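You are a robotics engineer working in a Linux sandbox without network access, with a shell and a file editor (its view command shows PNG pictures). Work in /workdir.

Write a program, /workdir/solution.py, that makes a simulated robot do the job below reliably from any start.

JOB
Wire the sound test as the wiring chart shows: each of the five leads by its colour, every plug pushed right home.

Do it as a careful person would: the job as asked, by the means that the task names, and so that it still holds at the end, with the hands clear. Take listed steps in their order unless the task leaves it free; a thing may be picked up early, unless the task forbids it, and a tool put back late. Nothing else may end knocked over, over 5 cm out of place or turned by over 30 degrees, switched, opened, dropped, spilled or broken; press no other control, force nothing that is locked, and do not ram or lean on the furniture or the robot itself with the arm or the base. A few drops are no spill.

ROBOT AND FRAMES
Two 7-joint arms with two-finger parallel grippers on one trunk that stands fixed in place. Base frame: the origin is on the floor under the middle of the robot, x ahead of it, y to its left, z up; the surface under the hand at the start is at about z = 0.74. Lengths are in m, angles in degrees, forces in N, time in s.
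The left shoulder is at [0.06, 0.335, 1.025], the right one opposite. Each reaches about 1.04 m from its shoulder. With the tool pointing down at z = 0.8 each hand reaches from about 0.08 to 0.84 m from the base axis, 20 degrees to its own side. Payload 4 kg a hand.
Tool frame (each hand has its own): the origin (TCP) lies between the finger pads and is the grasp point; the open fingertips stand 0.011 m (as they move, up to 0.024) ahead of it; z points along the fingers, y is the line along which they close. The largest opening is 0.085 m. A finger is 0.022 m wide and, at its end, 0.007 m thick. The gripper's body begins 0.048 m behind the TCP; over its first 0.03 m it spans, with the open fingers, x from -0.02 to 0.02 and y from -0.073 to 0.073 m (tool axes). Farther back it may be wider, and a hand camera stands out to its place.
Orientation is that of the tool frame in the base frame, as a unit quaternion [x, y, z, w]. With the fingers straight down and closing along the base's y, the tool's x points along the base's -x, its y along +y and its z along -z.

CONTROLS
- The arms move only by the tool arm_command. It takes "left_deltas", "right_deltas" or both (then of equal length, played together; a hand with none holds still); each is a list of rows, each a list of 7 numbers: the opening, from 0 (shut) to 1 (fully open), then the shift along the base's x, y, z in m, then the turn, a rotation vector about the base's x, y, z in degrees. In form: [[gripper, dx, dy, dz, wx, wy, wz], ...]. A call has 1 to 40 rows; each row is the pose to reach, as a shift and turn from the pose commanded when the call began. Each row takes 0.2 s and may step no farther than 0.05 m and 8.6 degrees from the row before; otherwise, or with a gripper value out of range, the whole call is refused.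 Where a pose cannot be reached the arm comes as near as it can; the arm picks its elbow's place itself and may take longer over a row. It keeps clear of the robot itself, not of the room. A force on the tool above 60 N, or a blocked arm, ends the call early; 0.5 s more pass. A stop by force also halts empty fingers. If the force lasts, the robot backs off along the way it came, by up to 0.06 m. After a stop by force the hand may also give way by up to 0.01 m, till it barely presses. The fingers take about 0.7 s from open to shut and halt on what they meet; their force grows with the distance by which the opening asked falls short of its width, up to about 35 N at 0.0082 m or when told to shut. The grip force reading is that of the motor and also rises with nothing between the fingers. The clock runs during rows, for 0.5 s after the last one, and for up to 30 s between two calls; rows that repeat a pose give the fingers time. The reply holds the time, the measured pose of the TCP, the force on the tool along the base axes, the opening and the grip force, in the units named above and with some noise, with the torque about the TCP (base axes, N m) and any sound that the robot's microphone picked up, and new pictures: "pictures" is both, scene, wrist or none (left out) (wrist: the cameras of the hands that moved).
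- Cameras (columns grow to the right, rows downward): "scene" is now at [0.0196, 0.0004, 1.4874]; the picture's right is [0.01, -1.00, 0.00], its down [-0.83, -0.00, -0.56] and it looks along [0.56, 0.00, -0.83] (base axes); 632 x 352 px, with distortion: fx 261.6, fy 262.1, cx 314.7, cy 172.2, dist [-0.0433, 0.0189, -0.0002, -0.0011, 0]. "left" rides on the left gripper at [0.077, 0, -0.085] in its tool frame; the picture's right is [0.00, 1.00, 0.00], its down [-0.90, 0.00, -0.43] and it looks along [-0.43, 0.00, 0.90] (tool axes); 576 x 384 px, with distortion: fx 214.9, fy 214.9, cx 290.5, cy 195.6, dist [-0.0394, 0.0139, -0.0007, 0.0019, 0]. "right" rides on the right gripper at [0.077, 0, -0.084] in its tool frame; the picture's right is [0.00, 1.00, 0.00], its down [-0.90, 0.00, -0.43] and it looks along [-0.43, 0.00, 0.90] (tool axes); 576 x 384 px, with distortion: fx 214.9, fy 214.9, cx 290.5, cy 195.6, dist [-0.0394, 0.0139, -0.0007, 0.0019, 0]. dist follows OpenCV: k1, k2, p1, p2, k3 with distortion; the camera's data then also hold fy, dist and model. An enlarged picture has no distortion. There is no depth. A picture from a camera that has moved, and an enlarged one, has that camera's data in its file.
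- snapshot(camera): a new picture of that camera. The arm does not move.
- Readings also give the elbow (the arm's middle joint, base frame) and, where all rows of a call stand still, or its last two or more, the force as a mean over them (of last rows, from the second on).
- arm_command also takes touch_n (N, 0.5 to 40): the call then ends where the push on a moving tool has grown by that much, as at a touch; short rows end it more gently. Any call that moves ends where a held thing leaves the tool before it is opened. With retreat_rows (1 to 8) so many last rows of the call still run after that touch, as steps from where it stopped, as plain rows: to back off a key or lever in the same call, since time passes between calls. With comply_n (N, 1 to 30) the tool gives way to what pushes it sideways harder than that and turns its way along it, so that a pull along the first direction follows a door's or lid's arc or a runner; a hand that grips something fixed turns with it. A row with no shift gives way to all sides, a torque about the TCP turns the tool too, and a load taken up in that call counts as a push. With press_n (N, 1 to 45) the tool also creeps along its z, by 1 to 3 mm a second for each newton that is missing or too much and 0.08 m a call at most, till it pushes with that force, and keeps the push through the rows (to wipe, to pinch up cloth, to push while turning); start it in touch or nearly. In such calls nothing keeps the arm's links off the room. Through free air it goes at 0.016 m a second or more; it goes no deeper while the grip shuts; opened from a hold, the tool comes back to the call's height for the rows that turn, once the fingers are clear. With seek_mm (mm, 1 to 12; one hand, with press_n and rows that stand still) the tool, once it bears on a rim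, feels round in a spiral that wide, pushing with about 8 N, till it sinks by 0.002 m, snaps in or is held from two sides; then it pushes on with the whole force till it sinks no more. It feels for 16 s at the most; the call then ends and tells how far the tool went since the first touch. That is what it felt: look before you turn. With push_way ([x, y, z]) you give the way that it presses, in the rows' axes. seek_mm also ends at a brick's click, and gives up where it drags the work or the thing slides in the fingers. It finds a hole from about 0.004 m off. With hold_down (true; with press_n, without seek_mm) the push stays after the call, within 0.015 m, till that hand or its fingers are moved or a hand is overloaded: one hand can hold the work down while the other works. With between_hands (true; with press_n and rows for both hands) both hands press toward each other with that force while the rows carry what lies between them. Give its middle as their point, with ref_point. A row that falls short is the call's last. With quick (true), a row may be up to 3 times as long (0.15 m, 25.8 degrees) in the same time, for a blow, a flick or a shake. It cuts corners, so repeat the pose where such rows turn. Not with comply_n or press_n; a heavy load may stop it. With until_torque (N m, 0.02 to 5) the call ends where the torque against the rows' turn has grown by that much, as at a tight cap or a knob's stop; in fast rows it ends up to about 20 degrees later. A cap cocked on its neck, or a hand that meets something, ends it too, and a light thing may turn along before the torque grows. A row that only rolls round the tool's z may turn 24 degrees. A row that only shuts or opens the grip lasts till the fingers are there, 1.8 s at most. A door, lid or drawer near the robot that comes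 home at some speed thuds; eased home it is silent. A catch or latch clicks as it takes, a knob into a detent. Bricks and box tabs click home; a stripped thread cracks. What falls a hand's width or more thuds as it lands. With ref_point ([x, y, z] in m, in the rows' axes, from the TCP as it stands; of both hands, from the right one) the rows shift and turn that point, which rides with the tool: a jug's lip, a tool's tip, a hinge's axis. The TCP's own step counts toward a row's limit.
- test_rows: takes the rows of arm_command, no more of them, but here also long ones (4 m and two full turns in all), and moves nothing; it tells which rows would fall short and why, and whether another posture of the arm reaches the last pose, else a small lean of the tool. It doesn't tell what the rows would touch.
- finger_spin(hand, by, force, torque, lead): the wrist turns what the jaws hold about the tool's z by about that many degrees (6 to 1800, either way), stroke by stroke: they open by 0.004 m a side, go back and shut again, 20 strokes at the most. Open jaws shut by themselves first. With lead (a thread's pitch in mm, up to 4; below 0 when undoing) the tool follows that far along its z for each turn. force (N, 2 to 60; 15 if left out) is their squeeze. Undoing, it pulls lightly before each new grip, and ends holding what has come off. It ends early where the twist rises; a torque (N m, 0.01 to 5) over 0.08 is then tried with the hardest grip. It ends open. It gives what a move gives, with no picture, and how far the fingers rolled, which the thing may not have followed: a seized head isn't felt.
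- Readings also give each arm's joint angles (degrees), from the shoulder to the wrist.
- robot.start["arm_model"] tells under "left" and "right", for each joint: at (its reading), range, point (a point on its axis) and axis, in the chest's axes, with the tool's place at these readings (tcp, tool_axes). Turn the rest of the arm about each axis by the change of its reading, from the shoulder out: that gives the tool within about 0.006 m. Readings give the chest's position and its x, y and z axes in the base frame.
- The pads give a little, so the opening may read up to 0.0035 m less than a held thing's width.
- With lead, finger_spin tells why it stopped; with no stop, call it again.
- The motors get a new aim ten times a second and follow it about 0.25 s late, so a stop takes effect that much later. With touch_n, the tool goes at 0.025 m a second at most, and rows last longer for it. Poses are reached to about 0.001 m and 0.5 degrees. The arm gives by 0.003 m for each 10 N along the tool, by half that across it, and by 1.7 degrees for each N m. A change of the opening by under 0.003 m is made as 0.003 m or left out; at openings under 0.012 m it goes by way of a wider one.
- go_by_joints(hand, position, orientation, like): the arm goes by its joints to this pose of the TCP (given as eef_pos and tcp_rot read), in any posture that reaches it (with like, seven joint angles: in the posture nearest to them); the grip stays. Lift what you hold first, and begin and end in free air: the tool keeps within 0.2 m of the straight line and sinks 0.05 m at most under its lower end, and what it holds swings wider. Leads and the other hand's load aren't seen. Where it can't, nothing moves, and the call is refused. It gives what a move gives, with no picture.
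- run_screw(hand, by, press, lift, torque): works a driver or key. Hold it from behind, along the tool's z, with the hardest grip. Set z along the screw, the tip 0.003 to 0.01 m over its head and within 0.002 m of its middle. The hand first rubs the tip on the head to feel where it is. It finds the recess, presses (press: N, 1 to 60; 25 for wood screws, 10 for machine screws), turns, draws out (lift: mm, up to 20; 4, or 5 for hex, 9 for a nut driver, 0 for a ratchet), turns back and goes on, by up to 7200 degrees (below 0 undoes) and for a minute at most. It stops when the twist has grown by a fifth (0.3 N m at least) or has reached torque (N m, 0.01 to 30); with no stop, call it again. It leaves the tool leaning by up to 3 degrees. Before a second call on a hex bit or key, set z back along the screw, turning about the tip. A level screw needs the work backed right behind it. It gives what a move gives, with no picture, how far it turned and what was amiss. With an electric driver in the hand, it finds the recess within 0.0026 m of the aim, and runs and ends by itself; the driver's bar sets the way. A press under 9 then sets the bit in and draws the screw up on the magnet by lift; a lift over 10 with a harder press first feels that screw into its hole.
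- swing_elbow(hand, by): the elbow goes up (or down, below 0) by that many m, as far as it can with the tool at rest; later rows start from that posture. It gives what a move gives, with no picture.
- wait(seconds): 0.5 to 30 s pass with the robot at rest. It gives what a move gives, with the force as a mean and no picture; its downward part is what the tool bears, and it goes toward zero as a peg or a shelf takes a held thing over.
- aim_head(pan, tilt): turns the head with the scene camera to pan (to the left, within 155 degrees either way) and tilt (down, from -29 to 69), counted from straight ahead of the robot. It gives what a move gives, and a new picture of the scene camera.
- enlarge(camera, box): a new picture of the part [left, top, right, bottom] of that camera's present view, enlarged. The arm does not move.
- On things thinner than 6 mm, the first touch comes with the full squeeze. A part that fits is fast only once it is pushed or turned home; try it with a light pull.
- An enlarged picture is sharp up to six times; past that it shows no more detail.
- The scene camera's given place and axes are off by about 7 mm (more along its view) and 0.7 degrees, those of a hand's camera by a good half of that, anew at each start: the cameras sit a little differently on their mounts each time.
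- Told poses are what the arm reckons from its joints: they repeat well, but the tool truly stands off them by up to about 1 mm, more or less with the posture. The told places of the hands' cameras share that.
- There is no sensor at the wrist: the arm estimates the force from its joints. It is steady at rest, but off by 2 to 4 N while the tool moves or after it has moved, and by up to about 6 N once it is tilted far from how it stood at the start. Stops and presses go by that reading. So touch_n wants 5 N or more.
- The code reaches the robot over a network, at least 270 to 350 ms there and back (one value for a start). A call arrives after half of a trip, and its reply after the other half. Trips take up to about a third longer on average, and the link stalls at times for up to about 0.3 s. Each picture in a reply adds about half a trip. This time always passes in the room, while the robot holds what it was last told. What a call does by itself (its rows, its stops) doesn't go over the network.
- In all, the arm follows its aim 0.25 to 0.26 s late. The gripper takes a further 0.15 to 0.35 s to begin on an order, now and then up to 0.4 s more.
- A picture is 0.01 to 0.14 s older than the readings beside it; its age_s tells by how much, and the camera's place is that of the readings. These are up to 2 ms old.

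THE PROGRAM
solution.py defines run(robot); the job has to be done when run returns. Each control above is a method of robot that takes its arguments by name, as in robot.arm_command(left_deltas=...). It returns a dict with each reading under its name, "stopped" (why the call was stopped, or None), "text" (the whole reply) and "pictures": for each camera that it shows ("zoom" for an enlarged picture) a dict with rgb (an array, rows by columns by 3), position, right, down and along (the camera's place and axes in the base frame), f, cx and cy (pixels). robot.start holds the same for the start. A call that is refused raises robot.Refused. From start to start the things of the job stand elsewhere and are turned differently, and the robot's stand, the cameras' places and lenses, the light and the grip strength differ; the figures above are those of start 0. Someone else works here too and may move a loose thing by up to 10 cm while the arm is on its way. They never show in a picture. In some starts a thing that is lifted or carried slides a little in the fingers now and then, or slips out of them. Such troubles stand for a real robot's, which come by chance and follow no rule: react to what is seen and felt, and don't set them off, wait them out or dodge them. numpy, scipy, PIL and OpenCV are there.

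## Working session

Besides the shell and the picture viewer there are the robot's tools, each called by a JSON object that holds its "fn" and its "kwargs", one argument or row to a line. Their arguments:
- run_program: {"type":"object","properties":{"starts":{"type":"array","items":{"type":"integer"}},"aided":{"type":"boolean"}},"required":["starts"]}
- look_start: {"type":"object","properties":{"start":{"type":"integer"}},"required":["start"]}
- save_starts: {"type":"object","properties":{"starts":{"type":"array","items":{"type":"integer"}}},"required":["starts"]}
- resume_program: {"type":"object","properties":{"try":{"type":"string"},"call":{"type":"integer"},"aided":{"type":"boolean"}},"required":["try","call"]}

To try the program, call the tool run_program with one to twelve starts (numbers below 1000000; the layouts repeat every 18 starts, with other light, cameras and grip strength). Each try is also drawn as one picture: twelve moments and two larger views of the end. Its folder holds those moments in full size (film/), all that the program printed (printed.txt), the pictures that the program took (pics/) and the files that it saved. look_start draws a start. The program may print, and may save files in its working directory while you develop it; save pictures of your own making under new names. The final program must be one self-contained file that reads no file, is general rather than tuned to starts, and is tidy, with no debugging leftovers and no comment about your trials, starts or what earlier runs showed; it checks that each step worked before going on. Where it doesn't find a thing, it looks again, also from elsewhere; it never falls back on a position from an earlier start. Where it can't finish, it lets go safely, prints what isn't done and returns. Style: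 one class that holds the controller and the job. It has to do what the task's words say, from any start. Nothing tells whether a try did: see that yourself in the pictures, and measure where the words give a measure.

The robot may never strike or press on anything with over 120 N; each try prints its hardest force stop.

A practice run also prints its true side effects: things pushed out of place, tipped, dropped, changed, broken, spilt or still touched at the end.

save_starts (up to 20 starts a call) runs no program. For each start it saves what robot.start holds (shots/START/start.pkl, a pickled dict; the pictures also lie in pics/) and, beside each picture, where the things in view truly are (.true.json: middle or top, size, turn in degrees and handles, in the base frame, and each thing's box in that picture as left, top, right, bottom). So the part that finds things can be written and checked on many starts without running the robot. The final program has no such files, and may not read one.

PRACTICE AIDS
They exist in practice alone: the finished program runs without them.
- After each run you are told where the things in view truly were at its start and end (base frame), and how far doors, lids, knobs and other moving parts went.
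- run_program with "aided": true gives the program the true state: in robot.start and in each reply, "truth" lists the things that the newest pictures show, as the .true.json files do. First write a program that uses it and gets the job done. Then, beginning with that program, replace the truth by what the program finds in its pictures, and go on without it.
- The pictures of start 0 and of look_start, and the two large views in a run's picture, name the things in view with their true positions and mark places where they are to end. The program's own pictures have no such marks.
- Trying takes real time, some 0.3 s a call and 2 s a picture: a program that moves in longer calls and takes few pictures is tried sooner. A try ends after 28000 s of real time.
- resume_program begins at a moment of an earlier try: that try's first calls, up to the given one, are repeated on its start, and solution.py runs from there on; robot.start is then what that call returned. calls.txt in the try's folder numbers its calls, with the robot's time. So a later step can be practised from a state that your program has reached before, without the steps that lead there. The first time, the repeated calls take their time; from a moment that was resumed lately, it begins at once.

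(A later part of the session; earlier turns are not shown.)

```bash
cd /workdir; python3 -c "
import json,pickle
for s in range(18):
    th={}
    d=json.load(open(f'shots/{s}/pics/000_scene.true.json'))
    st=pickle.load(open(f'shots/{s}/start.pkl','rb'));P=st['pictures']
    print(s, st['left_eef_pos'], st['right_eef_pos'], st['head pan, tilt'], st['left_tcp_rot'], st['right_tcp_rot'], round(P['scene']['f']), P['scene']['rgb'].shape, round(P['left']['f']), P['left']['rgb'].shape, st['chest position'],P['scene']['position'])
    print('    ',' | '.join(f\"{t['name'][:3]} {t['centre'][0]:.3f},{t['centre'][1]:.3f},{t['centre'][2]:.3f} {t['yaw']:.0f}\" for t in d['things'] if 'plug' in t['name']))
    print('    ',[t['name'] for t in d['things'] if 'plug' not in t['name'] and 'lead' not in t['name']])
" 2>&1 | head -80
```

```text
0 [0.4286, 0.1663, 1.1115] [0.4428, -0.1243, 1.0708] [0.3, 56.0] [0.0, 1.0, 0.0, 0.0] [-0.001, 1.0, 0.001, 0.0] 262 (352, 632, 3) 215 (384, 576, 3) [-0.0001, -0.0, 1.0249] [1.9600e-02 4.0000e-04 1.4874e+00]
     red 0.557,0.132,0.747 -126 | red 0.525,0.088,0.747 -126 | bla 0.519,0.277,0.747 -103 | bla 0.507,0.225,0.747 -103 | yel 0.474,-0.070,0.747 -67 | yel 0.494,-0.120,0.747 -67 | blu 0.558,0.019,0.747 -67 | blu 0.580,-0.031,0.747 -67 | gre 0.447,-0.210,0.747 -56 | gre 0.477,-0.255,0.747 -56
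     ['pressure peg']
1 [0.4291, 0.1649, 1.1015] [0.5036, -0.2044, 1.0232] [8.8, 58.5] [0.0, 1.0, 0.0, 0.0] [0.0, 1.0, 0.0, 0.0] 293 (352, 632, 3) 215 (384, 576, 3) [-0.0, 0.0001, 1.0247] [0.0157 0.0112 1.4841]
     red 0.554,0.096,0.747 -91 | red 0.553,0.042,0.747 -91 | bla 0.534,0.253,0.747 -93 | bla 0.531,0.199,0.747 -93 | yel 0.505,-0.123,0.747 -71 | yel 0.522,-0.164,0.747 -73 | blu 0.518,-0.019,0.747 -108 | blu 0.502,-0.070,0.747 -108 | gre 0.522,-0.220,0.747 -96 | gre 0.516,-0.274,0.747 -96
     ['pressure peg']
2 [0.4455, 0.313, 1.0542] [0.519, -0.1612, 1.0278] [15.9, 63.6] [-0.001, 1.0, 0.0, 0.002] [0.0, 1.0, 0.0, 0.0] 244 (352, 632, 3) 215 (384, 576, 3) [-0.0, -0.0001, 1.0249] [0.0075 0.0181 1.478 ]
     red 0.482,0.225,0.747 -103 | red 0.470,0.172,0.747 -103 | bla 0.478,0.338,0.747 -89 | bla 0.478,0.284,0.747 -89 | yel 0.499,-0.035,0.747 -122 | yel 0.463,-0.076,0.747 -122 | blu 0.507,0.108,0.747 -84 | blu 0.514,0.057,0.747 -88 | gre 0.444,-0.161,0.747 -93 | gre 0.441,-0.215,0.747 -93
     ['pressure peg']
3 [0.4455, 0.1142, 1.0823] [0.4924, -0.2299, 1.06] [-17.5, 63.9] [0.0, 1.0, 0.0, -0.001] [-0.001, 1.0, 0.001, 0.001] 226 (352, 632, 3) 215 (384, 576, 3) [-0.0, -0.0, 1.0248] [ 0.0066 -0.0198  1.4776]
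     red 0.437,0.133,0.747 -77 | red 0.444,0.080,0.747 -86 | bla 0.420,0.253,0.747 -57 | bla 0.447,0.207,0.747 -59 | yel 0.428,-0.113,0.747 -104 | yel 0.415,-0.166,0.747 -104 | blu 0.420,0.008,0.747 -95 | blu 0.408,-0.043,0.747 -103 | gre 0.441,-0.295,0.747 -57 | gre 0.471,-0.340,0.747 -57
     ['pressure peg']
4 [0.4071, 0.2135, 1.1248] [0.4311, -0.159, 1.0588] [4.2, 57.6] [-0.001, 1.0, -0.001, 0.0] [0.0, 1.0, 0.0, 0.0] 225 (352, 632, 3) 215 (384, 576, 3) [0.0001, 0.0001, 1.0249] [0.0175 0.0054 1.4853]
     red 0.512,0.167,0.747 -92 | red 0.510,0.113,0.747 -92 | bla 0.493,0.289,0.747 -89 | bla 0.494,0.235,0.747 -89 | yel 0.486,-0.081,0.747 -107 | yel 0.471,-0.133,0.747 -107 | blu 0.494,0.053,0.747 -109 | blu 0.477,0.002,0.747 -109 | gre 0.502,-0.258,0.747 -84 | gre 0.508,-0.312,0.747 -84
     ['pressure peg']
5 [0.4594, 0.2907, 1.0708] [0.4447, -0.116, 1.1127] [5.0, 55.1] [-0.001, 1.0, 0.0, 0.001] [0.002, 1.0, -0.001, 0.001] 282 (352, 632, 3) 215 (384, 576, 3) [-0.0001, 0.0001, 1.0249] [0.0204 0.0067 1.4885]
     red 0.553,0.192,0.747 -109 | red 0.540,0.142,0.747 -109 | bla 0.561,0.351,0.747 -76 | bla 0.564,0.298,0.747 -80 | yel 0.536,-0.048,0.747 -62 | yel 0.558,-0.098,0.747 -68 | blu 0.544,0.049,0.747 -104 | blu 0.532,-0.004,0.747 -104 | gre 0.508,-0.184,0.747 -111 | gre 0.483,-0.228,0.747 -121
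     ['pressure peg']
6 [0.4183, 0.193, 1.0716] [0.4246, -0.1772, 1.0633] [1.5, 57.6] [-0.001, 1.0, 0.001, 0.0] [0.0, 1.0, 0.001, 0.001] 225 (352, 632, 3) 215 (384, 576, 3) [-0.0, 0.0001, 1.0249] [0.0178 0.0019 1.4853]
     red 0.515,0.103,0.747 -85 | red 0.520,0.049,0.747 -85 | bla 0.483,0.263,0.747 -104 | bla 0.469,0.211,0.747 -104 | yel 0.475,-0.109,0.747 -113 | yel 0.450,-0.157,0.747 -115 | blu 0.493,0.012,0.747 -83 | blu 0.501,-0.041,0.747 -86 | gre 0.488,-0.229,0.747 -98 | gre 0.481,-0.282,0.747 -98
     ['pressure peg']
7 [0.4941, 0.2264, 1.0395] [0.4166, -0.1943, 1.1099] [3.7, 57.7] [0.0, 1.0, 0.0, 0.0] [0.0, 1.0, 0.0, 0.001] 265 (352, 632, 3) 215 (384, 576, 3) [-0.0001, -0.0, 1.0248] [0.0174 0.0048 1.4852]
     red 0.523,0.127,0.747 -92 | red 0.520,0.073,0.747 -93 | bla 0.501,0.312,0.747 -106 | bla 0.486,0.260,0.747 -106 | yel 0.464,-0.095,0.747 -69 | yel 0.471,-0.146,0.747 -69 | blu 0.500,0.035,0.747 -105 | blu 0.486,-0.018,0.747 -106 | gre 0.521,-0.202,0.747 -92 | gre 0.517,-0.256,0.747 -96
     ['pressure peg']
8 [0.4335, 0.1519, 1.1162] [0.4155, -0.1973, 1.0797] [-4.6, 55.8] [0.0, 1.0, 0.0, 0.0] [-0.001, 1.0, 0.001, 0.001] 223 (352, 632, 3) 215 (384, 576, 3) [-0.0002, 0.0001, 1.0247] [ 0.0195 -0.006   1.4876]
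     red 0.573,0.182,0.747 -92 | red 0.571,0.128,0.747 -92 | bla 0.525,0.278,0.747 -83 | bla 0.531,0.225,0.747 -83 | yel 0.507,-0.058,0.747 -93 | yel 0.502,-0.111,0.747 -96 | blu 0.490,0.051,0.747 -65 | blu 0.509,0.005,0.747 -77 | gre 0.518,-0.194,0.747 -62 | gre 0.544,-0.242,0.747 -62
     ['pressure peg']
9 [0.4063, 0.2141, 1.1183] [0.4406, -0.1317, 1.0928] [19.1, 58.1] [0.001, 1.0, 0.0, -0.001] [0.0, 1.0, 0.0, 0.0] 296 (352, 632, 3) 215 (384, 576, 3) [-0.0001, -0.0002, 1.0246] [0.0131 0.0239 1.4847]
     red 0.563,0.164,0.747 -83 | red 0.569,0.111,0.747 -83 | bla 0.519,0.269,0.747 -110 | bla 0.500,0.218,0.747 -110 | yel 0.551,-0.096,0.747 -96 | yel 0.545,-0.149,0.747 -96 | blu 0.528,0.014,0.747 -79 | blu 0.538,-0.039,0.747 -79 | gre 0.445,-0.117,0.747 -94 | gre 0.442,-0.171,0.747 -93
     ['pressure peg']
10 [0.5207, 0.1553, 1.0286] [0.4104, -0.2075, 1.1231] [10.4, 54.5] [0.0, 1.0, 0.0, 0.0] [-0.001, 1.0, 0.001, 0.001] 303 (352, 632, 3) 215 (384, 576, 3) [-0.0, 0.0001, 1.0247] [0.0201 0.014  1.4894]
     red 0.565,0.094,0.747 -88 | red 0.566,0.040,0.747 -88 | bla 0.526,0.180,0.747 -126 | bla 0.494,0.137,0.747 -127 | yel 0.580,-0.136,0.747 -90 | yel 0.581,-0.190,0.747 -90 | blu 0.602,-0.043,0.747 -113 | blu 0.581,-0.093,0.747 -113 | gre 0.580,-0.226,0.747 -88 | gre 0.582,-0.280,0.747 -88
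     []
11 [0.4508, 0.3033, 1.0416] [0.4443, -0.119, 1.0459] [-1.2, 54.7] [0.001, 1.0, 0.0, 0.0] [0.001, 1.0, 0.0, 0.0] 224 (352, 632, 3) 215 (384, 576, 3) [-0.0001, -0.0001, 1.0247] [ 0.0211 -0.0015  1.4891]
     red 0.588,0.209,0.747 -110 | red 0.568,0.158,0.747 -106 | bla 0.523,0.320,0.747 -61 | bla 0.559,0.278,0.747 -56 | yel 0.601,-0.035,0.747 -106 | yel 0.575,-0.083,0.747 -105 | blu 0.589,0.099,0.747 -72 | blu 0.606,0.048,0.747 -75 | gre 0.587,-0.168,0.747 -101 | gre 0.576,-0.221,0.747 -101
     ['pressure peg']
12 [0.4094, 0.2087, 1.1006] [0.4248, -0.1752, 1.1103] [15.6, 54.5] [0.0, 1.0, 0.0, 0.0] [-0.001, 1.0, 0.001, 0.0] 280 (352, 632, 3) 215 (384, 576, 3) [-0.0001, -0.0001, 1.0249] [0.0185 0.0209 1.4894]
     red 0.459,0.161,0.747 -82 | red 0.466,0.108,0.747 -82 | bla 0.466,0.309,0.747 -78 | bla 0.478,0.256,0.747 -78 | yel 0.510,-0.062,0.747 -96 | yel 0.504,-0.116,0.747 -96 | blu 0.499,0.066,0.747 -87 | blu 0.502,0.012,0.747 -87 | gre 0.485,-0.200,0.747 -95 | gre 0.480,-0.253,0.747 -95
     ['pressure peg']
13 [0.4731, 0.2671, 1.0691] [0.4406, -0.1302, 1.0864] [-3.3, 57.2] [0.0, 1.0, 0.0, 0.0] [0.0, 1.0, 0.0, -0.001] 308 (352, 632, 3) 215 (384, 576, 3) [-0.0001, -0.0, 1.0246] [ 0.0181 -0.0043  1.4858]
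     red 0.489,0.182,0.747 -86 | red 0.493,0.128,0.747 -86 | bla 0.492,0.281,0.747 -108 | bla 0.476,0.229,0.747 -108 | yel 0.485,-0.094,0.747 -100 | yel 0.476,-0.148,0.747 -100 | blu 0.452,0.043,0.747 -101 | blu 0.442,-0.010,0.747 -101 | gre 0.521,-0.212,0.747 -113 | gre 0.500,-0.262,0.747 -113
     ['pressure peg']
14 [0.4204, 0.1863, 1.1046] [0.4211, -0.1854, 1.1004] [1.4, 57.5] [0.0, 1.0, 0.0, 0.0] [-0.002, 1.0, 0.0, 0.001] 281 (352, 632, 3) 215 (384, 576, 3) [-0.0001, -0.0, 1.0248] [0.0178 0.0018 1.4854]
     red 0.501,0.132,0.747 -105 | red 0.486,0.080,0.747 -105 | bla 0.454,0.287,0.747 -73 | bla 0.469,0.235,0.747 -74 | yel 0.473,-0.116,0.747 -108 | yel 0.457,-0.167,0.747 -108 | blu 0.473,0.018,0.747 -86 | blu 0.477,-0.036,0.747 -86 | gre 0.523,-0.244,0.747 -90 | gre 0.523,-0.298,0.747 -90
     ['pressure peg']
15 [0.4238, 0.1782, 1.0898] [0.4994, -0.2158, 1.0449] [0.1, 53.8] [-0.001, 1.0, 0.0, 0.0] [0.0, 1.0, 0.001, 0.001] 288 (352, 632, 3) 215 (384, 576, 3) [-0.0002, 0.0001, 1.0248] [2.2200e-02 2.0000e-04 1.4904e+00]
     red 0.603,0.183,0.747 -80 | red 0.613,0.130,0.747 -80 | bla 0.561,0.297,0.747 -87 | bla 0.564,0.243,0.747 -87 | yel 0.607,-0.116,0.747 -84 | yel 0.613,-0.169,0.747 -84 | blu 0.584,0.056,0.747 -77 | blu 0.596,0.004,0.747 -77 | gre 0.542,-0.213,0.747 -93 | gre 0.539,-0.267,0.747 -93
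     ['pressure peg']
16 [0.4052, 0.2174, 1.0881] [0.4991, -0.215, 1.0578] [-9.4, 60.7] [0.0, 1.0, 0.0, 0.001] [0.0, 1.0, 0.0, 0.0] 302 (352, 632, 3) 215 (384, 576, 3) [-0.0001, 0.0, 1.0247] [ 0.013  -0.0114  1.4815]
     red 0.518,0.123,0.747 -82 | red 0.523,0.069,0.747 -85 | bla 0.490,0.265,0.747 -98 | bla 0.483,0.212,0.747 -98 | yel 0.441,-0.081,0.747 -94 | yel 0.437,-0.135,0.747 -94 | blu 0.478,0.026,0.747 -98 | blu 0.472,-0.026,0.747 -100 | gre 0.515,-0.254,0.747 -112 | gre 0.495,-0.305,0.747 -112
     ['pressure peg']
17 [0.4442, 0.1183, 1.0364] [0.4545, -0.2986, 1.0711] [-18.4, 56.7] [0.0, 1.0, 0.0, 0.0] [0.0, 1.0, 0.0, 0.001] 301 (352, 632, 3) 215 (384, 576, 3) [0.0, 0.0001, 1.0248] [ 0.0149 -0.0236  1.4865]
     red 0.470,0.055,0.747 -81 | red 0.490,0.007,0.747 -83 | bla 0.486,0.166,0.747 -81 | bla 0.494,0.113,0.747 -81 | yel 0.489,-0.162,0.747 -103 | yel 0.476,-0.214,0.747 -104 | blu 0.473,-0.061,0.747 -109 | blu 0.456,-0.112,0.747 -109 | gre 0.462,-0.272,0.747 -69 | gre 0.482,-0.322,0.747 -69
     ['pressure peg']
```

```bash
cd /workdir; cat > base.py <<'EOF'
import numpy as np, cv2, pickle, time
from scipy.spatial.transform import Rotation as Rot

DOWN = np.array([[-1.,0,0],[0,1,0],[0,0,-1]])
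def tool_rot(yaw=0., pitch=0.):
    return Rot.from_euler('z', yaw, degrees=True).as_matrix() @ Rot.from_euler('y', -pitch, degrees=True).as_matrix() @ DOWN

class Base:
    def __init__(s, robot):
        s.r = robot; s.last = robot.start
        s.cmd = {h: (np.array(s.last[h+'_eef_pos'], float), Rot.from_quat(s.last[h+'_tcp_rot']).as_matrix()) for h in ('left','right')}
        s.grip = {h: min(1, s.last[h+'_finger_gap']/0.085) for h in ('left','right')}
        s.n = 0
    def pose(s, h):
        return np.array(s.last[h+'_eef_pos'], float), Rot.from_quat(s.last[h+'_tcp_rot']).as_matrix()
    def rows(s, h, way, step=0.04, turn=7.5):
        p0, R0 = s.cmd[h]; p, R = p0, R0; out = []
        for (q, Q, g) in way:
            q = np.array(q, float)
            rv = Rot.from_matrix(Q @ R.T).as_rotvec()
            n = max(1, int(np.ceil(max(np.linalg.norm(q-p)/step, np.degrees(np.linalg.norm(rv))/turn))))
            for i in range(1, n+1):
                pi = p + (q-p)*i/n; Ri = Rot.from_rotvec(rv*i/n).as_matrix() @ R
                out.append([float(g)] + list(map(float, pi-p0)) + list(map(float, Rot.from_matrix(Ri @ R0.T).as_rotvec(degrees=True))))
            p, R = q, Q
        return out
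    def go(s, h, p, R=None, g=None, step=0.04, hold=0, **kw):
        R = s.cmd[h][1] if R is None else R
        g = s.grip[h] if g is None else g
        rows = s.rows(h, [(p, R, g)]*(1+hold), step)
        s.last = s.r.arm_command(**{h+'_deltas': rows}, **kw)
        s.grip[h] = g
        if s.last['stopped'] or 'press_n' in kw:
            print('  stopped', s.last['stopped']); s.cmd[h] = s.pose(h)
        else: s.cmd[h] = (np.array(p, float), R)
        return s.last
    def save(s, name, rep):
        pickle.dump({k: v for k, v in rep.items()}, open(name+'.pkl', 'wb'))
EOF
cat base.py > solution.py; cat >> solution.py <<'EOF'

def run(robot):
    b = Base(robot)
    print(robot.start.get('truth'))
    b.go('left', [0.40,0.35,1.0], tool_rot())
    b.go('right', [0.40,-0.35,1.0], tool_rot())
    r = robot.enlarge(camera='scene', box=[250,20,390,100]); b.save('chart', r)
    r = robot.enlarge(camera='scene', box=[220,90,420,170]); b.save('instr', r)
    r = b.go('left', [0.56,0.10,0.85], tool_rot(0,30), pictures='both'); b.save('l1', r); print(r['text']); print(r.get('truth'))
    r = b.go('left', [0.61,0.10,0.80], tool_rot(0,30), pictures='both'); b.save('l2', r); print(r['text'])
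    r = robot.enlarge(camera='left', box=[220,130,364,226]); b.save('l2z', r)
    r = b.go('left', [0.54,0.11,0.80], tool_rot(0,0), pictures='both'); b.save('l3', r); print(r['text'])
    r = robot.enlarge(camera='left', box=[200,130,400,290]); b.save('l3z', r)
    b.go('left', [0.40,0.35,1.0], tool_rot())
    r = b.go('right', [0.56,-0.10,0.85], tool_rot(0,30), pictures='both'); b.save('r1', r); print(r['text'])
    r = b.go('right', [0.61,-0.10,0.80], tool_rot(0,30), pictures='both'); b.save('r2', r); print(r['text'])
    r = b.go('right', [0.48,-0.10,0.80], tool_rot(0,0), pictures='both'); b.save('r3', r); print(r['text'])
    r = robot.enlarge(camera='right', box=[200,130,400,290]); b.save('r3z', r)
EOF
```

```text
(no output)
```

{"fn": "run_program", "kwargs": {
  "starts": [0],
  "aided": true
}}

```text
start 0: the program ran to its end; ended at 25 s after 14 calls; force stops 0; side effects: none; picture: runs/002_start0/film.png
truly, at the start (base frame, m): red lead middle [0.44, 0.183, 0.743]; red plug middle [0.557, 0.132, 0.747], turned -126.0 degrees; red plug middle [0.525, 0.088, 0.747], turned -126.0 degrees; black lead middle [0.393, 0.28, 0.743]; black plug middle [0.519, 0.277, 0.747], turned -103.0 degrees; black plug middle [0.507, 0.225, 0.747], turned -103.0 degrees; yellow lead middle [0.371, -0.142, 0.743]; yellow plug middle [0.474, -0.07, 0.747], turned -67.0 degrees; yellow plug middle [0.494, -0.12, 0.747], turned -67.0 degrees; blue lead middle [0.45, -0.031, 0.743]; blue plug middle [0.558, 0.019, 0.747], turned -67.0 degrees; blue plug middle [0.58, -0.031, 0.747], turned -67.0 degrees; green lead middle [0.361, -0.302, 0.743]; green plug middle [0.447, -0.21, 0.747], turned -56.0 degrees; green plug middle [0.477, -0.255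, 0.747], turned -56.0 degrees; pressure peg middle [0.438, -0.45, 0.769], turned -90.0 degrees
truly, at the end (base frame, m): red lead middle [0.44, 0.183, 0.743]; red plug middle [0.557, 0.132, 0.747], turned -126.0 degrees; red plug middle [0.525, 0.088, 0.747], turned -126.0 degrees; black lead middle [0.393, 0.28, 0.743]; black plug middle [0.519, 0.277, 0.747], turned -103.0 degrees; black plug middle [0.507, 0.225, 0.747], turned -103.0 degrees; yellow lead middle [0.371, -0.142, 0.743]; yellow plug middle [0.474, -0.07, 0.747], turned -67.0 degrees; yellow plug middle [0.494, -0.12, 0.747], turned -67.0 degrees; blue lead middle [0.45, -0.031, 0.743]; blue plug middle [0.558, 0.019, 0.747], turned -67.0 degrees; blue plug middle [0.58, -0.031, 0.747], turned -67.0 degrees; green lead middle [0.361, -0.302, 0.743]; green plug middle [0.447, -0.21, 0.747], turned -56.0 degrees; green plug middle [0.477, -0.255, 0.747], turned -56.0 degrees; pressure peg middle [0.484, -0.45, 0.769], turned -90.0 degrees
-0.0001, -0.0, 1.0249]
chest axes: [[1.0, 0.0, 0.0], [0.0, 1.0, 0.0], [0.0, 0.0, 1.0]]
head pan, tilt: [0.3, 56.0]
t: 19.6
left_eef_pos: [0.3999, 0.3496, 1.0003]
left_tcp_rot: [0.0, 1.0, 0.002, 0.001]
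left_force: [0.9, -0.5, -0.2]
left_ft_torque: [-0.01, 0.18, -0.02]
left_finger_gap: 0.0853
left_grasp_force: 0.0
left_joint angles: [-46.3, 12.9, -51.5, 106.2, 11.2, 66.0, 170.9]
left_elbow: [0.1159, 0.4, 1.436]
right_eef_pos: [0.5605, -0.1006, 0.8505]
right_tcp_rot: [0.0, 0.966, 0.001, 0.26]
right_force: [0.3, -1.1, 0.0]
right_ft_torque: [0.21, -0.05, 0.08]
right_finger_gap: 0.0853
right_grasp_force: 0.1
right_joint angles: [32.6, 33.7, -1.0, 111.1, 61.1, 18.8, 90.7]
right_elbow: [0.259, -0.2091, 1.3749]
right joints allow a turn about the tool's z of: [360.0, -90.0]
chest position: [-0.0001, -0.0, 1.0249]
chest axes: [[1.0, 0.0, 0.0], [0.0, 1.0, 0.0], [0.0, 0.0, 1.0]]
head pan, tilt: [0.3, 56.0]
t: 21.2
left_eef_pos: [0.3997, 0.3497, 1.0003]
left_tcp_rot: [0.0, 1.0, 0.002, 0.001]
left_force: [1.6, -0.3, 0.6]
left_ft_torque: [-0.08, 0.27, -0.02]
left_finger_gap: 0.0853
left_grasp_force: 0.0
left_joint angles: [-46.3, 12.9, -51.5, 106.2, 11.2, 66.0, 170.9]
left_elbow: [0.1159, 0.4, 1.436]
right_eef_pos: [0.6075, -0.1001, 0.7998]
right_tcp_rot: [0.0, 0.966, 0.002, 0.258]
right_force: [-7.5, -0.2, 4.3]
right_ft_torque: [0.09, -0.12, -0.05]
right_finger_gap: 0.0857
right_grasp_force: 1.3
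right_joint angles: [31.6, 42.7, 2.3, 104.7, 64.6, 14.1, 88.8]
right_elbow: [0.3059, -0.185, 1.3341]
right joints allow a turn about the tool's z of: [360.0, -90.0]
chest position: [-0.0003, -0.0, 1.0249]
chest axes: [[1.0, 0.0, 0.0002], [0.0, 1.0, 0.0], [-0.0002, 0.0, 1.0]]
head pan, tilt: [0.3, 56.0]
t: 24.1
left_eef_pos: [0.3999, 0.3497, 1.0002]
left_tcp_rot: [0.0, 1.0, 0.002, 0.001]
left_force: [-0.1, 0.8, 0.2]
left_ft_torque: [-0.24, 0.02, -0.02]
left_finger_gap: 0.0853
left_grasp_force: 0.1
left_joint angles: [-46.3, 12.9, -51.5, 106.2, 11.2, 66.0, 170.9]
left_elbow: [0.1159, 0.4, 1.436]
right_eef_pos: [0.4788, -0.1001, 0.8001]
right_tcp_rot: [0.0, 1.0, 0.0, -0.001]
right_force: [2.2, -0.4, -0.1]
right_ft_torque: [0.14, 0.26, -0.11]
right_finger_gap: 0.0853
right_grasp_force: 0.1
right_joint angles: [7.7, 45.6, -33.7, 97.8, 32.8, 46.9, 123.5]
right_elbow: [0.356, -0.2971, 1.3221]
right joints allow a turn about the tool's z of: [360.0, -80.0]
chest position: [-0.0001, -0.0, 1.0249]
chest axes: [[1.0, 0.0, 0.0], [0.0, 1.0, 0.0], [0.0, 0.0, 1.0]]
head pan, tilt: [0.3, 56.0]
```

```bash
cd /workdir; ls runs/002_start0 runs/002_start0/*/; cat runs/002_start0/calls.txt; grep -v -E "^(chest|head|.*elbow|.*joint)" runs/002_start0/printed.txt | cut -c1-300 | head -60
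```

```text
runs/002_start0:
calls.txt
chart.pkl
film
film.png
instr.pkl
l1.pkl
l2.pkl
l2z.pkl
l3.pkl
l3z.pkl
pics
printed.txt
r1.pkl
r2.pkl
r3.pkl
r3z.pkl
solution.py

runs/002_start0/film/:
00_0s.png
01_5s.png
02_5s.png
03_8s.png
04_10s.png
05_13s.png
06_13s.png
07_20s.png
08_21s.png
09_24s.png
10_24s.png
11_25s.png

runs/002_start0/pics/:
000_left.json
000_left.png
000_right.json
000_right.png
000_scene.json
000_scene.png
003_zoom.json
003_zoom.png
004_zoom.json
004_zoom.png
006_left.json
006_left.png
006_scene.json
006_scene.png
007_left.json
007_left.png
007_scene.json
007_scene.png
008_zoom.json
008_zoom.png
009_left.json
009_left.png
009_scene.json
009_scene.png
010_zoom.json
010_zoom.png
012_right.json
012_right.png
012_scene.json
012_scene.png
013_right.json
013_right.png
013_scene.json
013_scene.png
014_right.json
014_right.png
014_scene.json
014_scene.png
015_zoom.json
015_zoom.png
1 2.1 s arm_command
2 4.4 s arm_command
3 4.8 s enlarge
4 5.4 s enlarge
5 8.2 s arm_command
6 9.8 s arm_command
7 10.5 s enlarge
8 12.5 s arm_command
9 13.2 s enlarge
10 16.1 s arm_command
11 19.6 s arm_command
12 21.2 s arm_command
13 24.1 s arm_command
14 24.8 s enlarge
[{'name': 'red lead', 'centre': [0.44, 0.183, 0.743], 'corners': [[0.363, 0.217, 0.742], [0.504, 0.104, 0.747], [0.535, 0.147, 0.747], [0.388, 0.245, 0.742]], 'top_z': 0.747}, {'name': 'red plug', 'centre': [0.557, 0.132, 0.747], 'size': [0.014, 0.014, 0.056], 'yaw': -126.0, 'tilt': 90, 'foot_top_z'
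t: 8.2
left_eef_pos: [0.5602, 0.1002, 0.8501]
left_tcp_rot: [-0.001, 0.967, 0.002, 0.256]
left_force: [0.0, -0.2, 0.3]
left_ft_torque: [-0.32, 0.21, 0.31]
left_finger_gap: 0.0853
left_grasp_force: 0.1
right_eef_pos: [0.3995, -0.3502, 0.9999]
right_tcp_rot: [-0.001, 1.0, 0.0, 0.001]
right_force: [0.2, 0.8, 0.3]
right_ft_torque: [-0.12, -0.04, -0.13]
right_finger_gap: 0.0853
right_grasp_force: 0.1
[{'name': 'red lead', 'centre': [0.44, 0.183, 0.743], 'corners': [[0.363, 0.217, 0.742], [0.504, 0.104, 0.747], [0.535, 0.147, 0.747], [0.388, 0.245, 0.742]], 'top_z': 0.747}, {'name': 'red plug', 'centre': [0.557, 0.132, 0.747], 'size': [0.014, 0.014, 0.056], 'yaw': -126.0, 'tilt': 90, 'foot_top_z'
t: 9.8
left_eef_pos: [0.6071, 0.099, 0.7996]
left_tcp_rot: [0.0, 0.967, 0.002, 0.255]
left_force: [-5.1, -0.5, 3.0]
left_ft_torque: [-0.28, 0.22, 0.37]
left_finger_gap: 0.0857
left_grasp_force: 0.1
right_eef_pos: [0.3991, -0.3505, 1.0]
right_tcp_rot: [-0.001, 1.0, 0.0, 0.001]
right_force: [0.5, -0.1, 0.3]
right_ft_torque: [0.09, -0.04, -0.13]
right_finger_gap: 0.0853
right_grasp_force: 0.0
t: 12.5
left_eef_pos: [0.5406, 0.11, 0.8003]
left_tcp_rot: [0.0, 1.0, 0.002, 0.003]
left_force: [1.1, 0.8, 1.0]
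left_ft_torque: [-0.15, 0.27, 0.11]
left_finger_gap: 0.0853
left_grasp_force: 0.0
right_eef_pos: [0.3995, -0.3502, 0.9999]
right_tcp_rot: [-0.001, 1.0, 0.0, 0.001]
right_force: [0.2, -0.4, 0.5]
right_ft_torque: [0.11, -0.04, -0.01]
right_finger_gap: 0.0853
right_grasp_force: 0.1
t: 19.6
left_eef_pos: [0.3999, 0.3496, 1.0003]
left_tcp_rot: [0.0, 1.0, 0.002, 0.001]
left_force: [0.9, -0.5, -0.2]
left_ft_torque: [-0.01, 0.18, -0.02]
left_finger_gap: 0.0853
left_grasp_force: 0.0
right_eef_pos: [0.5605, -0.1006, 0.8505]
right_tcp_rot: [0.0, 0.966, 0.001, 0.26]
right_force: [0.3, -1.1, 0.0]
right_ft_torque: [0.21, -0.05, 0.08]
right_finger_gap: 0.0853
right_grasp_force: 0.1
t: 21.2
left_eef_pos: [0.3997, 0.3497, 1.0003]
left_tcp_rot: [0.0, 1.0, 0.002, 0.001]
left_force: [1.6, -0.3, 0.6]
left_ft_torque: [-0.08, 0.27, -0.02]
left_finger_gap: 0.0853
```

View /workdir/runs/002_start0/film.png

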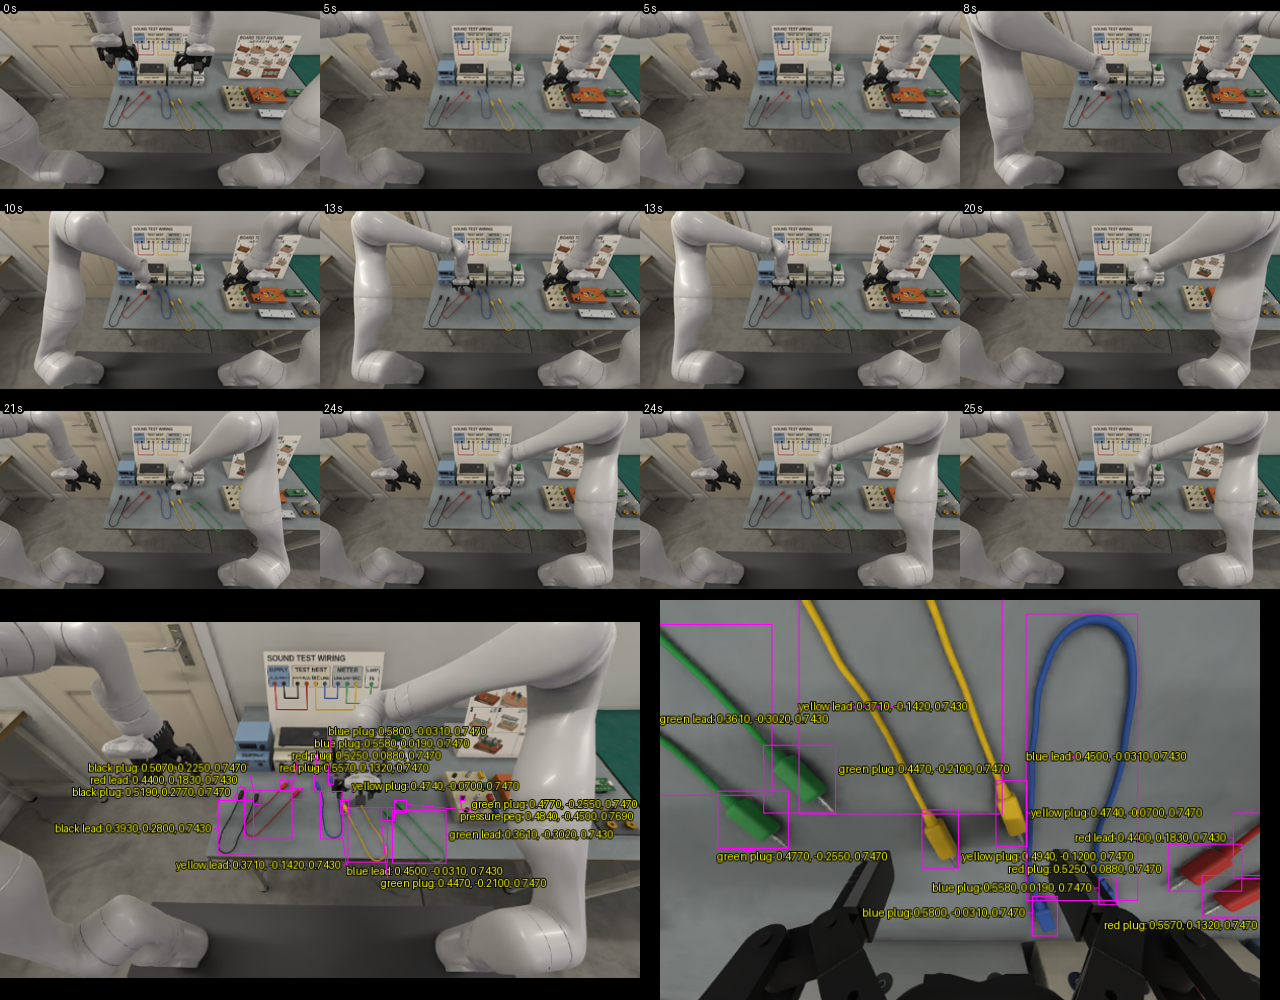

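View /workdir/runs/002_start0/pics/003_zoom.png

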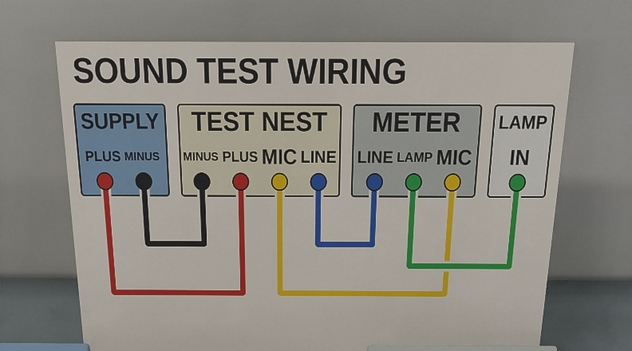

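View /workdir/runs/002_start0/pics/004_zoom.png

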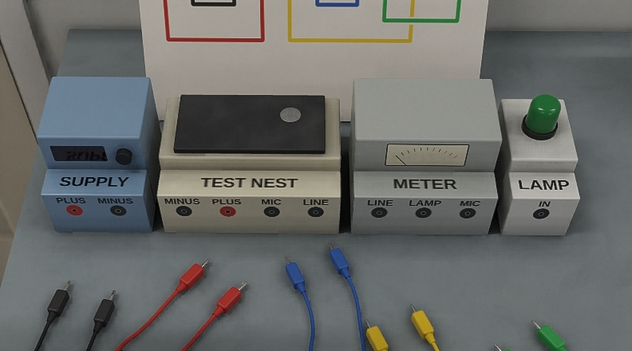

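```bash
cd /workdir; cat > mont.py <<'EOF'
import sys,cv2,numpy as np
# usage: mont.py out cols scale [r] files...
out,cols,sc=sys.argv[1],int(sys.argv[2]),float(sys.argv[3]); fs=sys.argv[4:]
rot=False
if fs[0]=='r': rot=True; fs=fs[1:]
ims=[]
for f in fs:
    im=cv2.imread(f)
    if rot: im=im[::-1,::-1].copy()
    im=cv2.resize(im,None,fx=sc,fy=sc,interpolation=cv2.INTER_CUBIC if sc>1 else cv2.INTER_AREA)
    cv2.putText(im,'/'.join(f.split('/')[-3:]).replace('/pics',''),(4,14),0,0.45,(0,255,255),1); ims.append(im)
H=max(i.shape[0] for i in ims);W=max(i.shape[1] for i in ims)
rows=(len(ims)+cols-1)//cols
M=np.zeros((rows*H,cols*W,3),np.uint8)
for k,i in enumerate(ims): M[k//cols*H:k//cols*H+i.shape[0],k%cols*W:k%cols*W+i.shape[1]]=i
cv2.imwrite(out,M)
EOF
cd runs/002_start0/pics; python3 /workdir/mont.py /workdir/tmp/a.png 2 1.5 r 006_left.png 007_left.png 012_right.png 013_right.png;  python3 /workdir/mont.py /workdir/tmp/b.png 2 1.3 r 008_zoom.png 009_left.png 010_zoom.png 015_zoom.png; cat 008_zoom.json 003_zoom.json 010_zoom.json; python3 -c "
import cv2
for f in ['003','004','008','010','015']: print(cv2.imread(f+'_zoom.png').shape)"
```

```text
{"position": [0.4982, 0.0989, 0.8356], "right": [-0.0004, 1.0, 0.0051], "down": [0.5723, -0.004, 0.8201], "along": [0.8201, 0.0032, -0.5722], "f": 852.8, "cx": 282.5, "cy": 262.2, "age_s": 0.037}{"position": [0.0196, 0.0004, 1.4874], "right": [0.0047, -1.0, 0.0], "down": [-0.8292, -0.0039, -0.5589], "along": [0.5589, 0.0026, -0.8292], "f": 1119.6, "cx": 292.1, "cy": 660.4, "age_s": 0.035}{"position": [0.4627, 0.1095, 0.8852], "right": [-0.0012, 1.0, 0.005], "down": [0.9023, -0.001, 0.4311], "along": [0.4311, 0.005, -0.9023], "f": 508.8, "cx": 265.7, "cy": 156.8, "age_s": 0.045}(351, 632, 3)
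(351, 632, 3)
(384, 576, 3)
(384, 576, 3)
(384, 576, 3)
```

View /workdir/tmp/a.png

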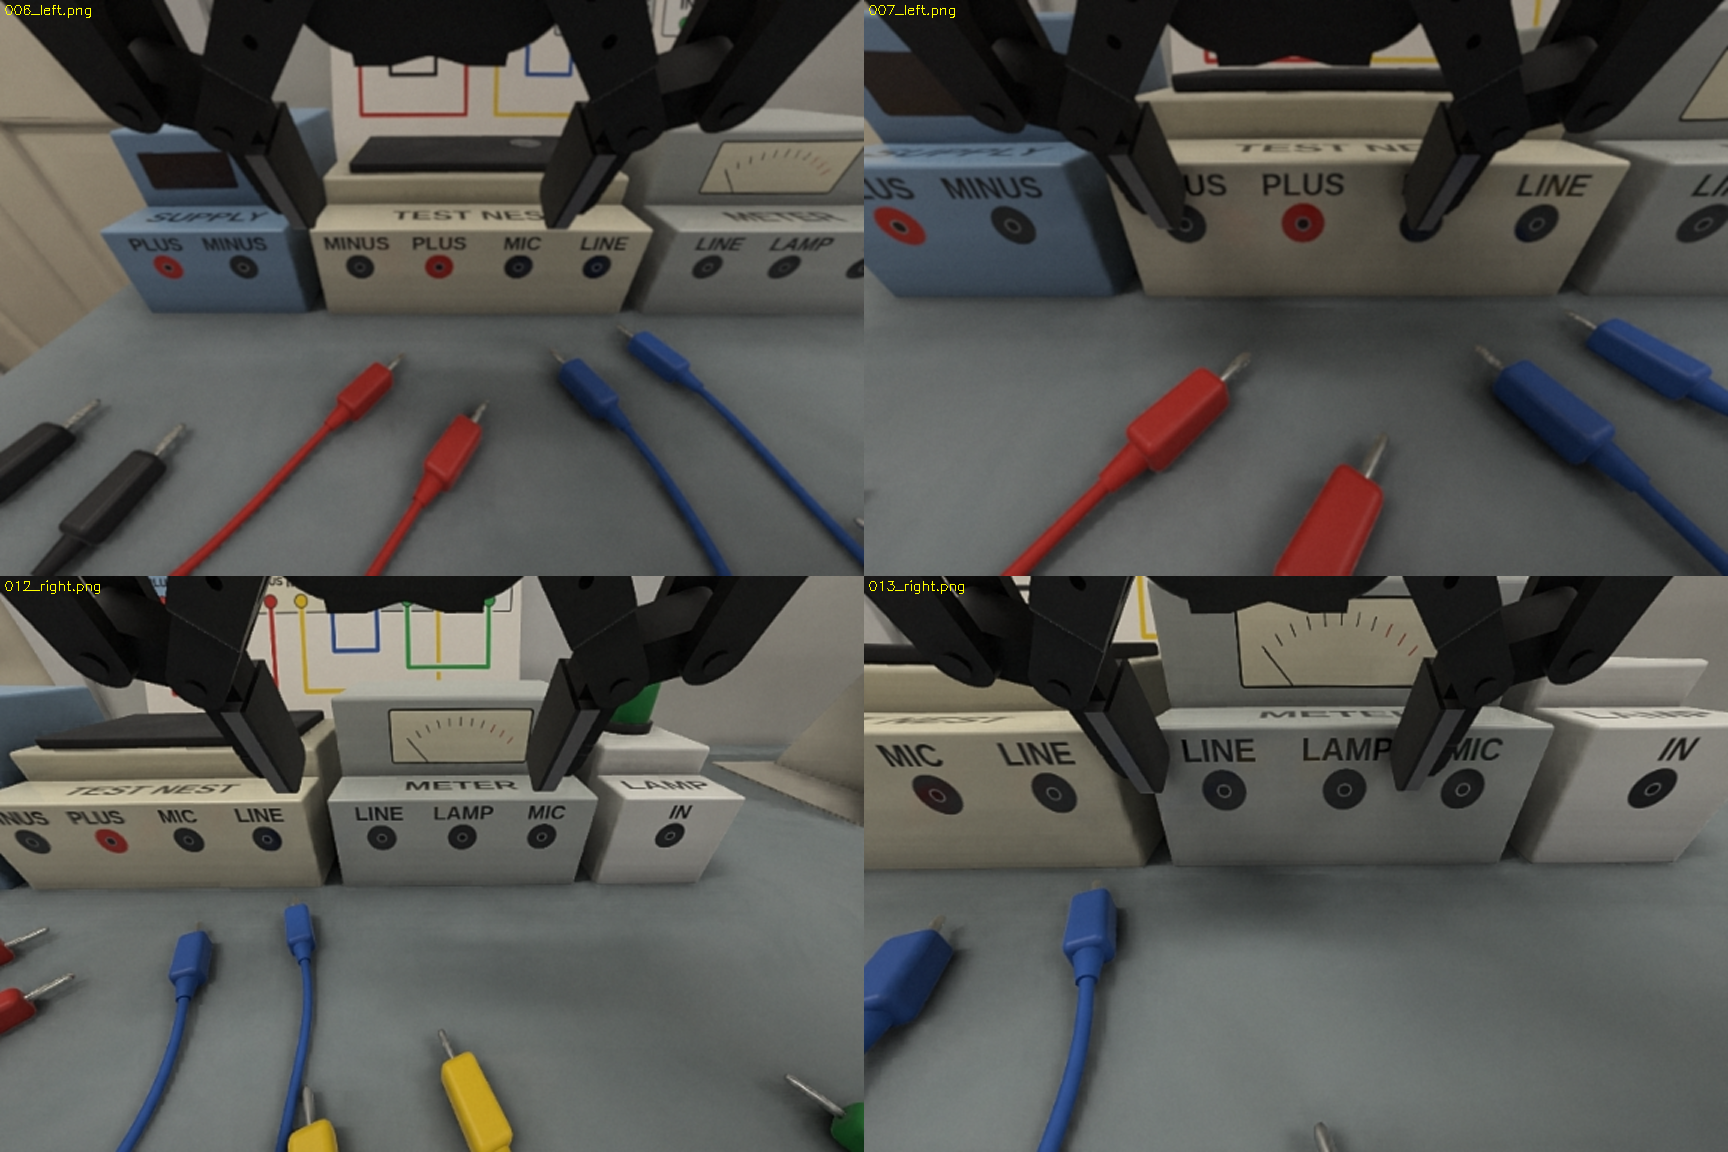

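View /workdir/tmp/b.png

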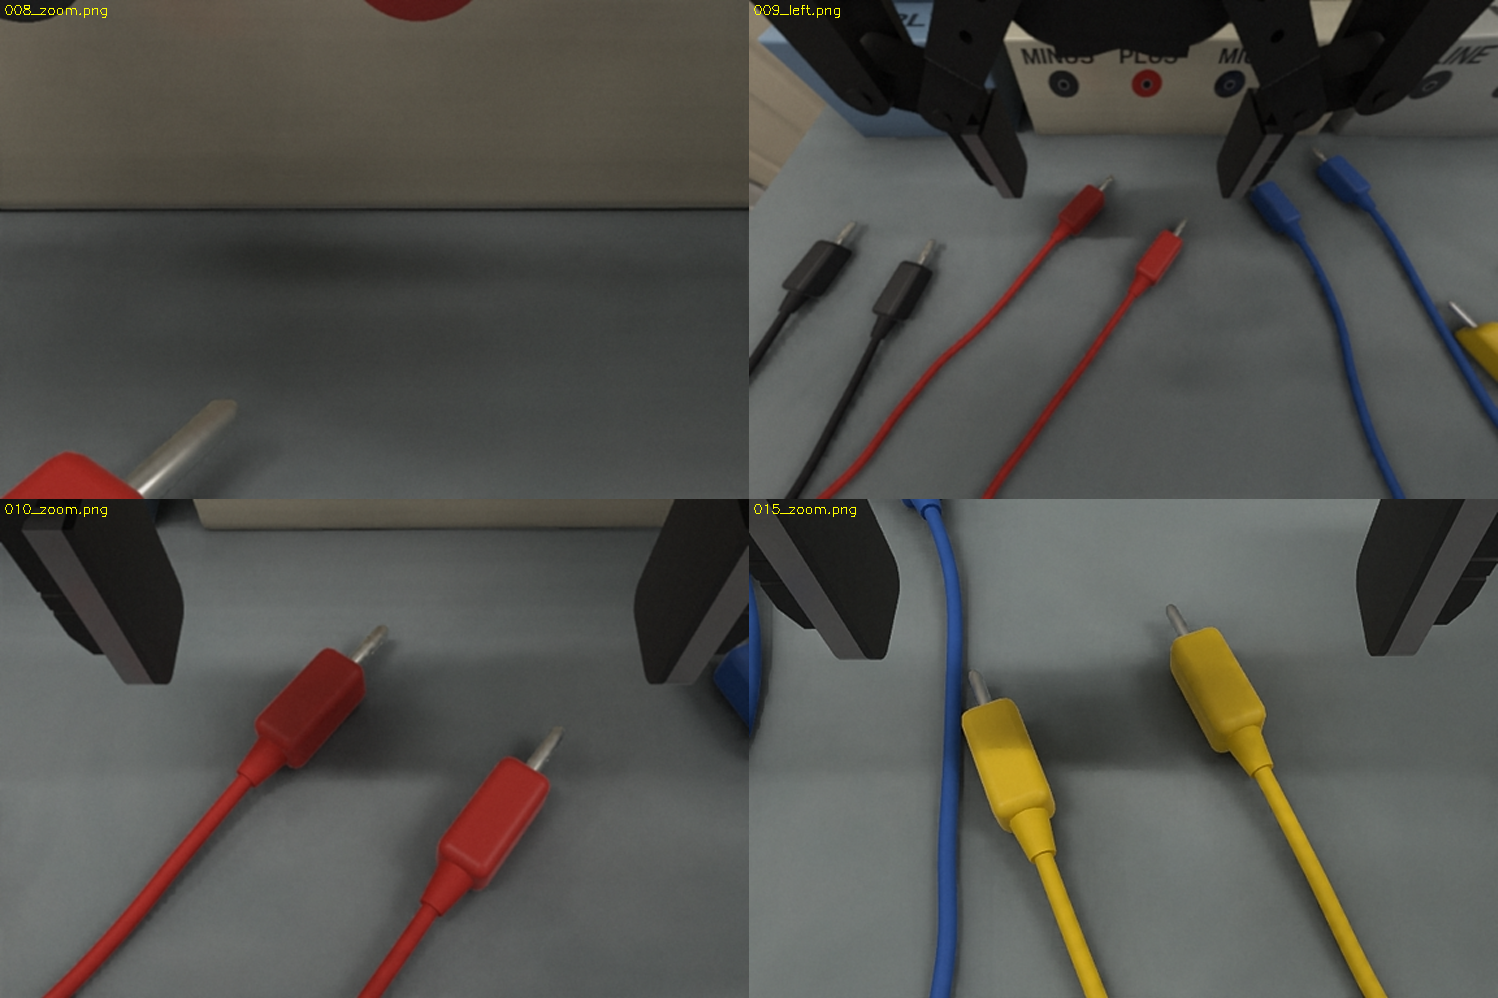

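```bash
cd /workdir; cat > cam.py <<'EOF'
import numpy as np, cv2, pickle, json
class Cam:
    def __init__(s, p):
        s.rgb = p['rgb']; s.o = np.array(p['position'], float)
        M = np.array([p['right'], p['down'], p['along']], float)
        U,_,V = np.linalg.svd(M); s.R = U@V
        s.K = np.array([[p['f'],0,p['cx']],[0,p.get('fy',p['f']),p['cy']],[0,0,1.]])
        s.d = np.array(p.get('dist',[0]*5), float)
    def px(s, P):
        P = np.asarray(P, float); q = (P.reshape(-1,3)-s.o)@s.R.T
        x = q[:,0]/q[:,2]; y = q[:,1]/q[:,2]; r2 = x*x+y*y; k1,k2,p1,p2,k3 = s.d
        k = 1+k1*r2+k2*r2**2+k3*r2**3
        u = x*k+2*p1*x*y+p2*(r2+2*x*x); v = y*k+p1*(r2+2*y*y)+2*p2*x*y
        return np.stack([u*s.K[0,0]+s.K[0,2], v*s.K[1,1]+s.K[1,2]],-1).reshape(P.shape[:-1]+(2,))
    def ray(s, uv):
        n = cv2.undistortPoints(np.array(uv,float).reshape(-1,1,2), s.K, s.d).reshape(-1,2)
        d = np.c_[n, np.ones(len(n))]@s.R
        return (d/np.linalg.norm(d,axis=1,keepdims=True)).reshape(np.shape(uv)[:-1]+(3,))
    def onz(s, uv, z):
        d = s.ray(uv); return s.o + d*((z-s.o[2])/d[...,2])[...,None]
    def warp(s, o, ex, ey, w, h):
        P = np.array(o)+np.arange(w)[None,:,None]*np.array(ex)+np.arange(h)[:,None,None]*np.array(ey)
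        m = s.px(P).astype(np.float32)
        return cv2.remap(s.rgb, m[...,0], m[...,1], cv2.INTER_CUBIC)
def tri(cams, uvs):
    A = np.zeros((3,3)); b = np.zeros(3)
    for c,uv in zip(cams,uvs):
        d = c.ray(uv); M = np.eye(3)-np.outer(d,d); A += M; b += M@c.o
    return np.linalg.solve(A,b)
def load(f, cam):
    return Cam(pickle.load(open(f,'rb'))['pictures'][cam])
def loadpng(f):
    p = json.load(open(f.replace('.png','.json'))); p['rgb'] = cv2.imread(f)[...,::-1].copy(); return Cam(p)
EOF
python3 -c "
from cam import *
d='runs/002_start0/'
a=load(d+'l1.pkl','left');b=load(d+'l2.pkl','left');c=load(d+'l3.pkl','left');e=load(d+'r1.pkl','right');f=load(d+'r2.pkl','right')
def u(x,y,col,row,sc=1.5,W=576,H=384): return (W-1-((x-col*W*sc+.5)/sc-.5), H-1-((y-row*H*sc+.5)/sc-.5))
for n,(p,q) in enumerate([((168,267),(900,226)),((244,267),(1013,225)),((360,266),(1187,224)),((439,266),(1303,223)),((518,266),None),((597,266),(1537,222)),((707,266),(1701,222))]):
    if q is None: continue
    print(n,tri([a,b],[u(*p,0,0),u(*q,1,0)]).round(4))
for n,(p,q) in zip(range(4,10),[((189,840),(938,795)),((267,839),(1054,793)),((382,838),(1224,791)),((462,837),(1345,790)),((542,836),(1463,789)),((670,835),(1653,788))]):
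    print(n,tri([e,f],[u(*p,0,1),u(*q,1,1)]).round(4))
print(tri([a,b],[u(311,231,0,0),u(1100,160,1,0)]),tri([a,b],[u(652,230,0,0),u(1629,159,1,0)]),tri([a,b],[u(622,311,0,0),u(1559,294,1,0)]))
ims=[]
for k in [a,b,e,f]:
    ims.append(k.warp([0.629,0.27,0.83],[0,-.0003,0],[0,0,-.0003],1800,330))
cv2.imwrite('tmp/a.png',np.vstack(ims)[...,::-1])
"
```

```text
0 [0.6227 0.2668 0.7785]
1 [0.6204 0.2156 0.7797]
2 [0.624  0.1434 0.7777]
3 [0.6219 0.0939 0.7788]
5 [ 0.6235 -0.0069  0.7782]
6 [ 0.6243 -0.0799  0.7778]
4 [0.6223 0.0487 0.7827]
5 [ 0.6222 -0.0014  0.783 ]
6 [ 0.6202 -0.0735  0.7842]
7 [ 0.6208 -0.1225  0.7842]
8 [ 0.6231 -0.1724  0.7836]
9 [ 0.6238 -0.2548  0.7838]
[0.61325705 0.16537792 0.8073677 ] [ 0.62273285 -0.0315573   0.80434464] [ 0.62986285 -0.04156947  0.73485796]
```

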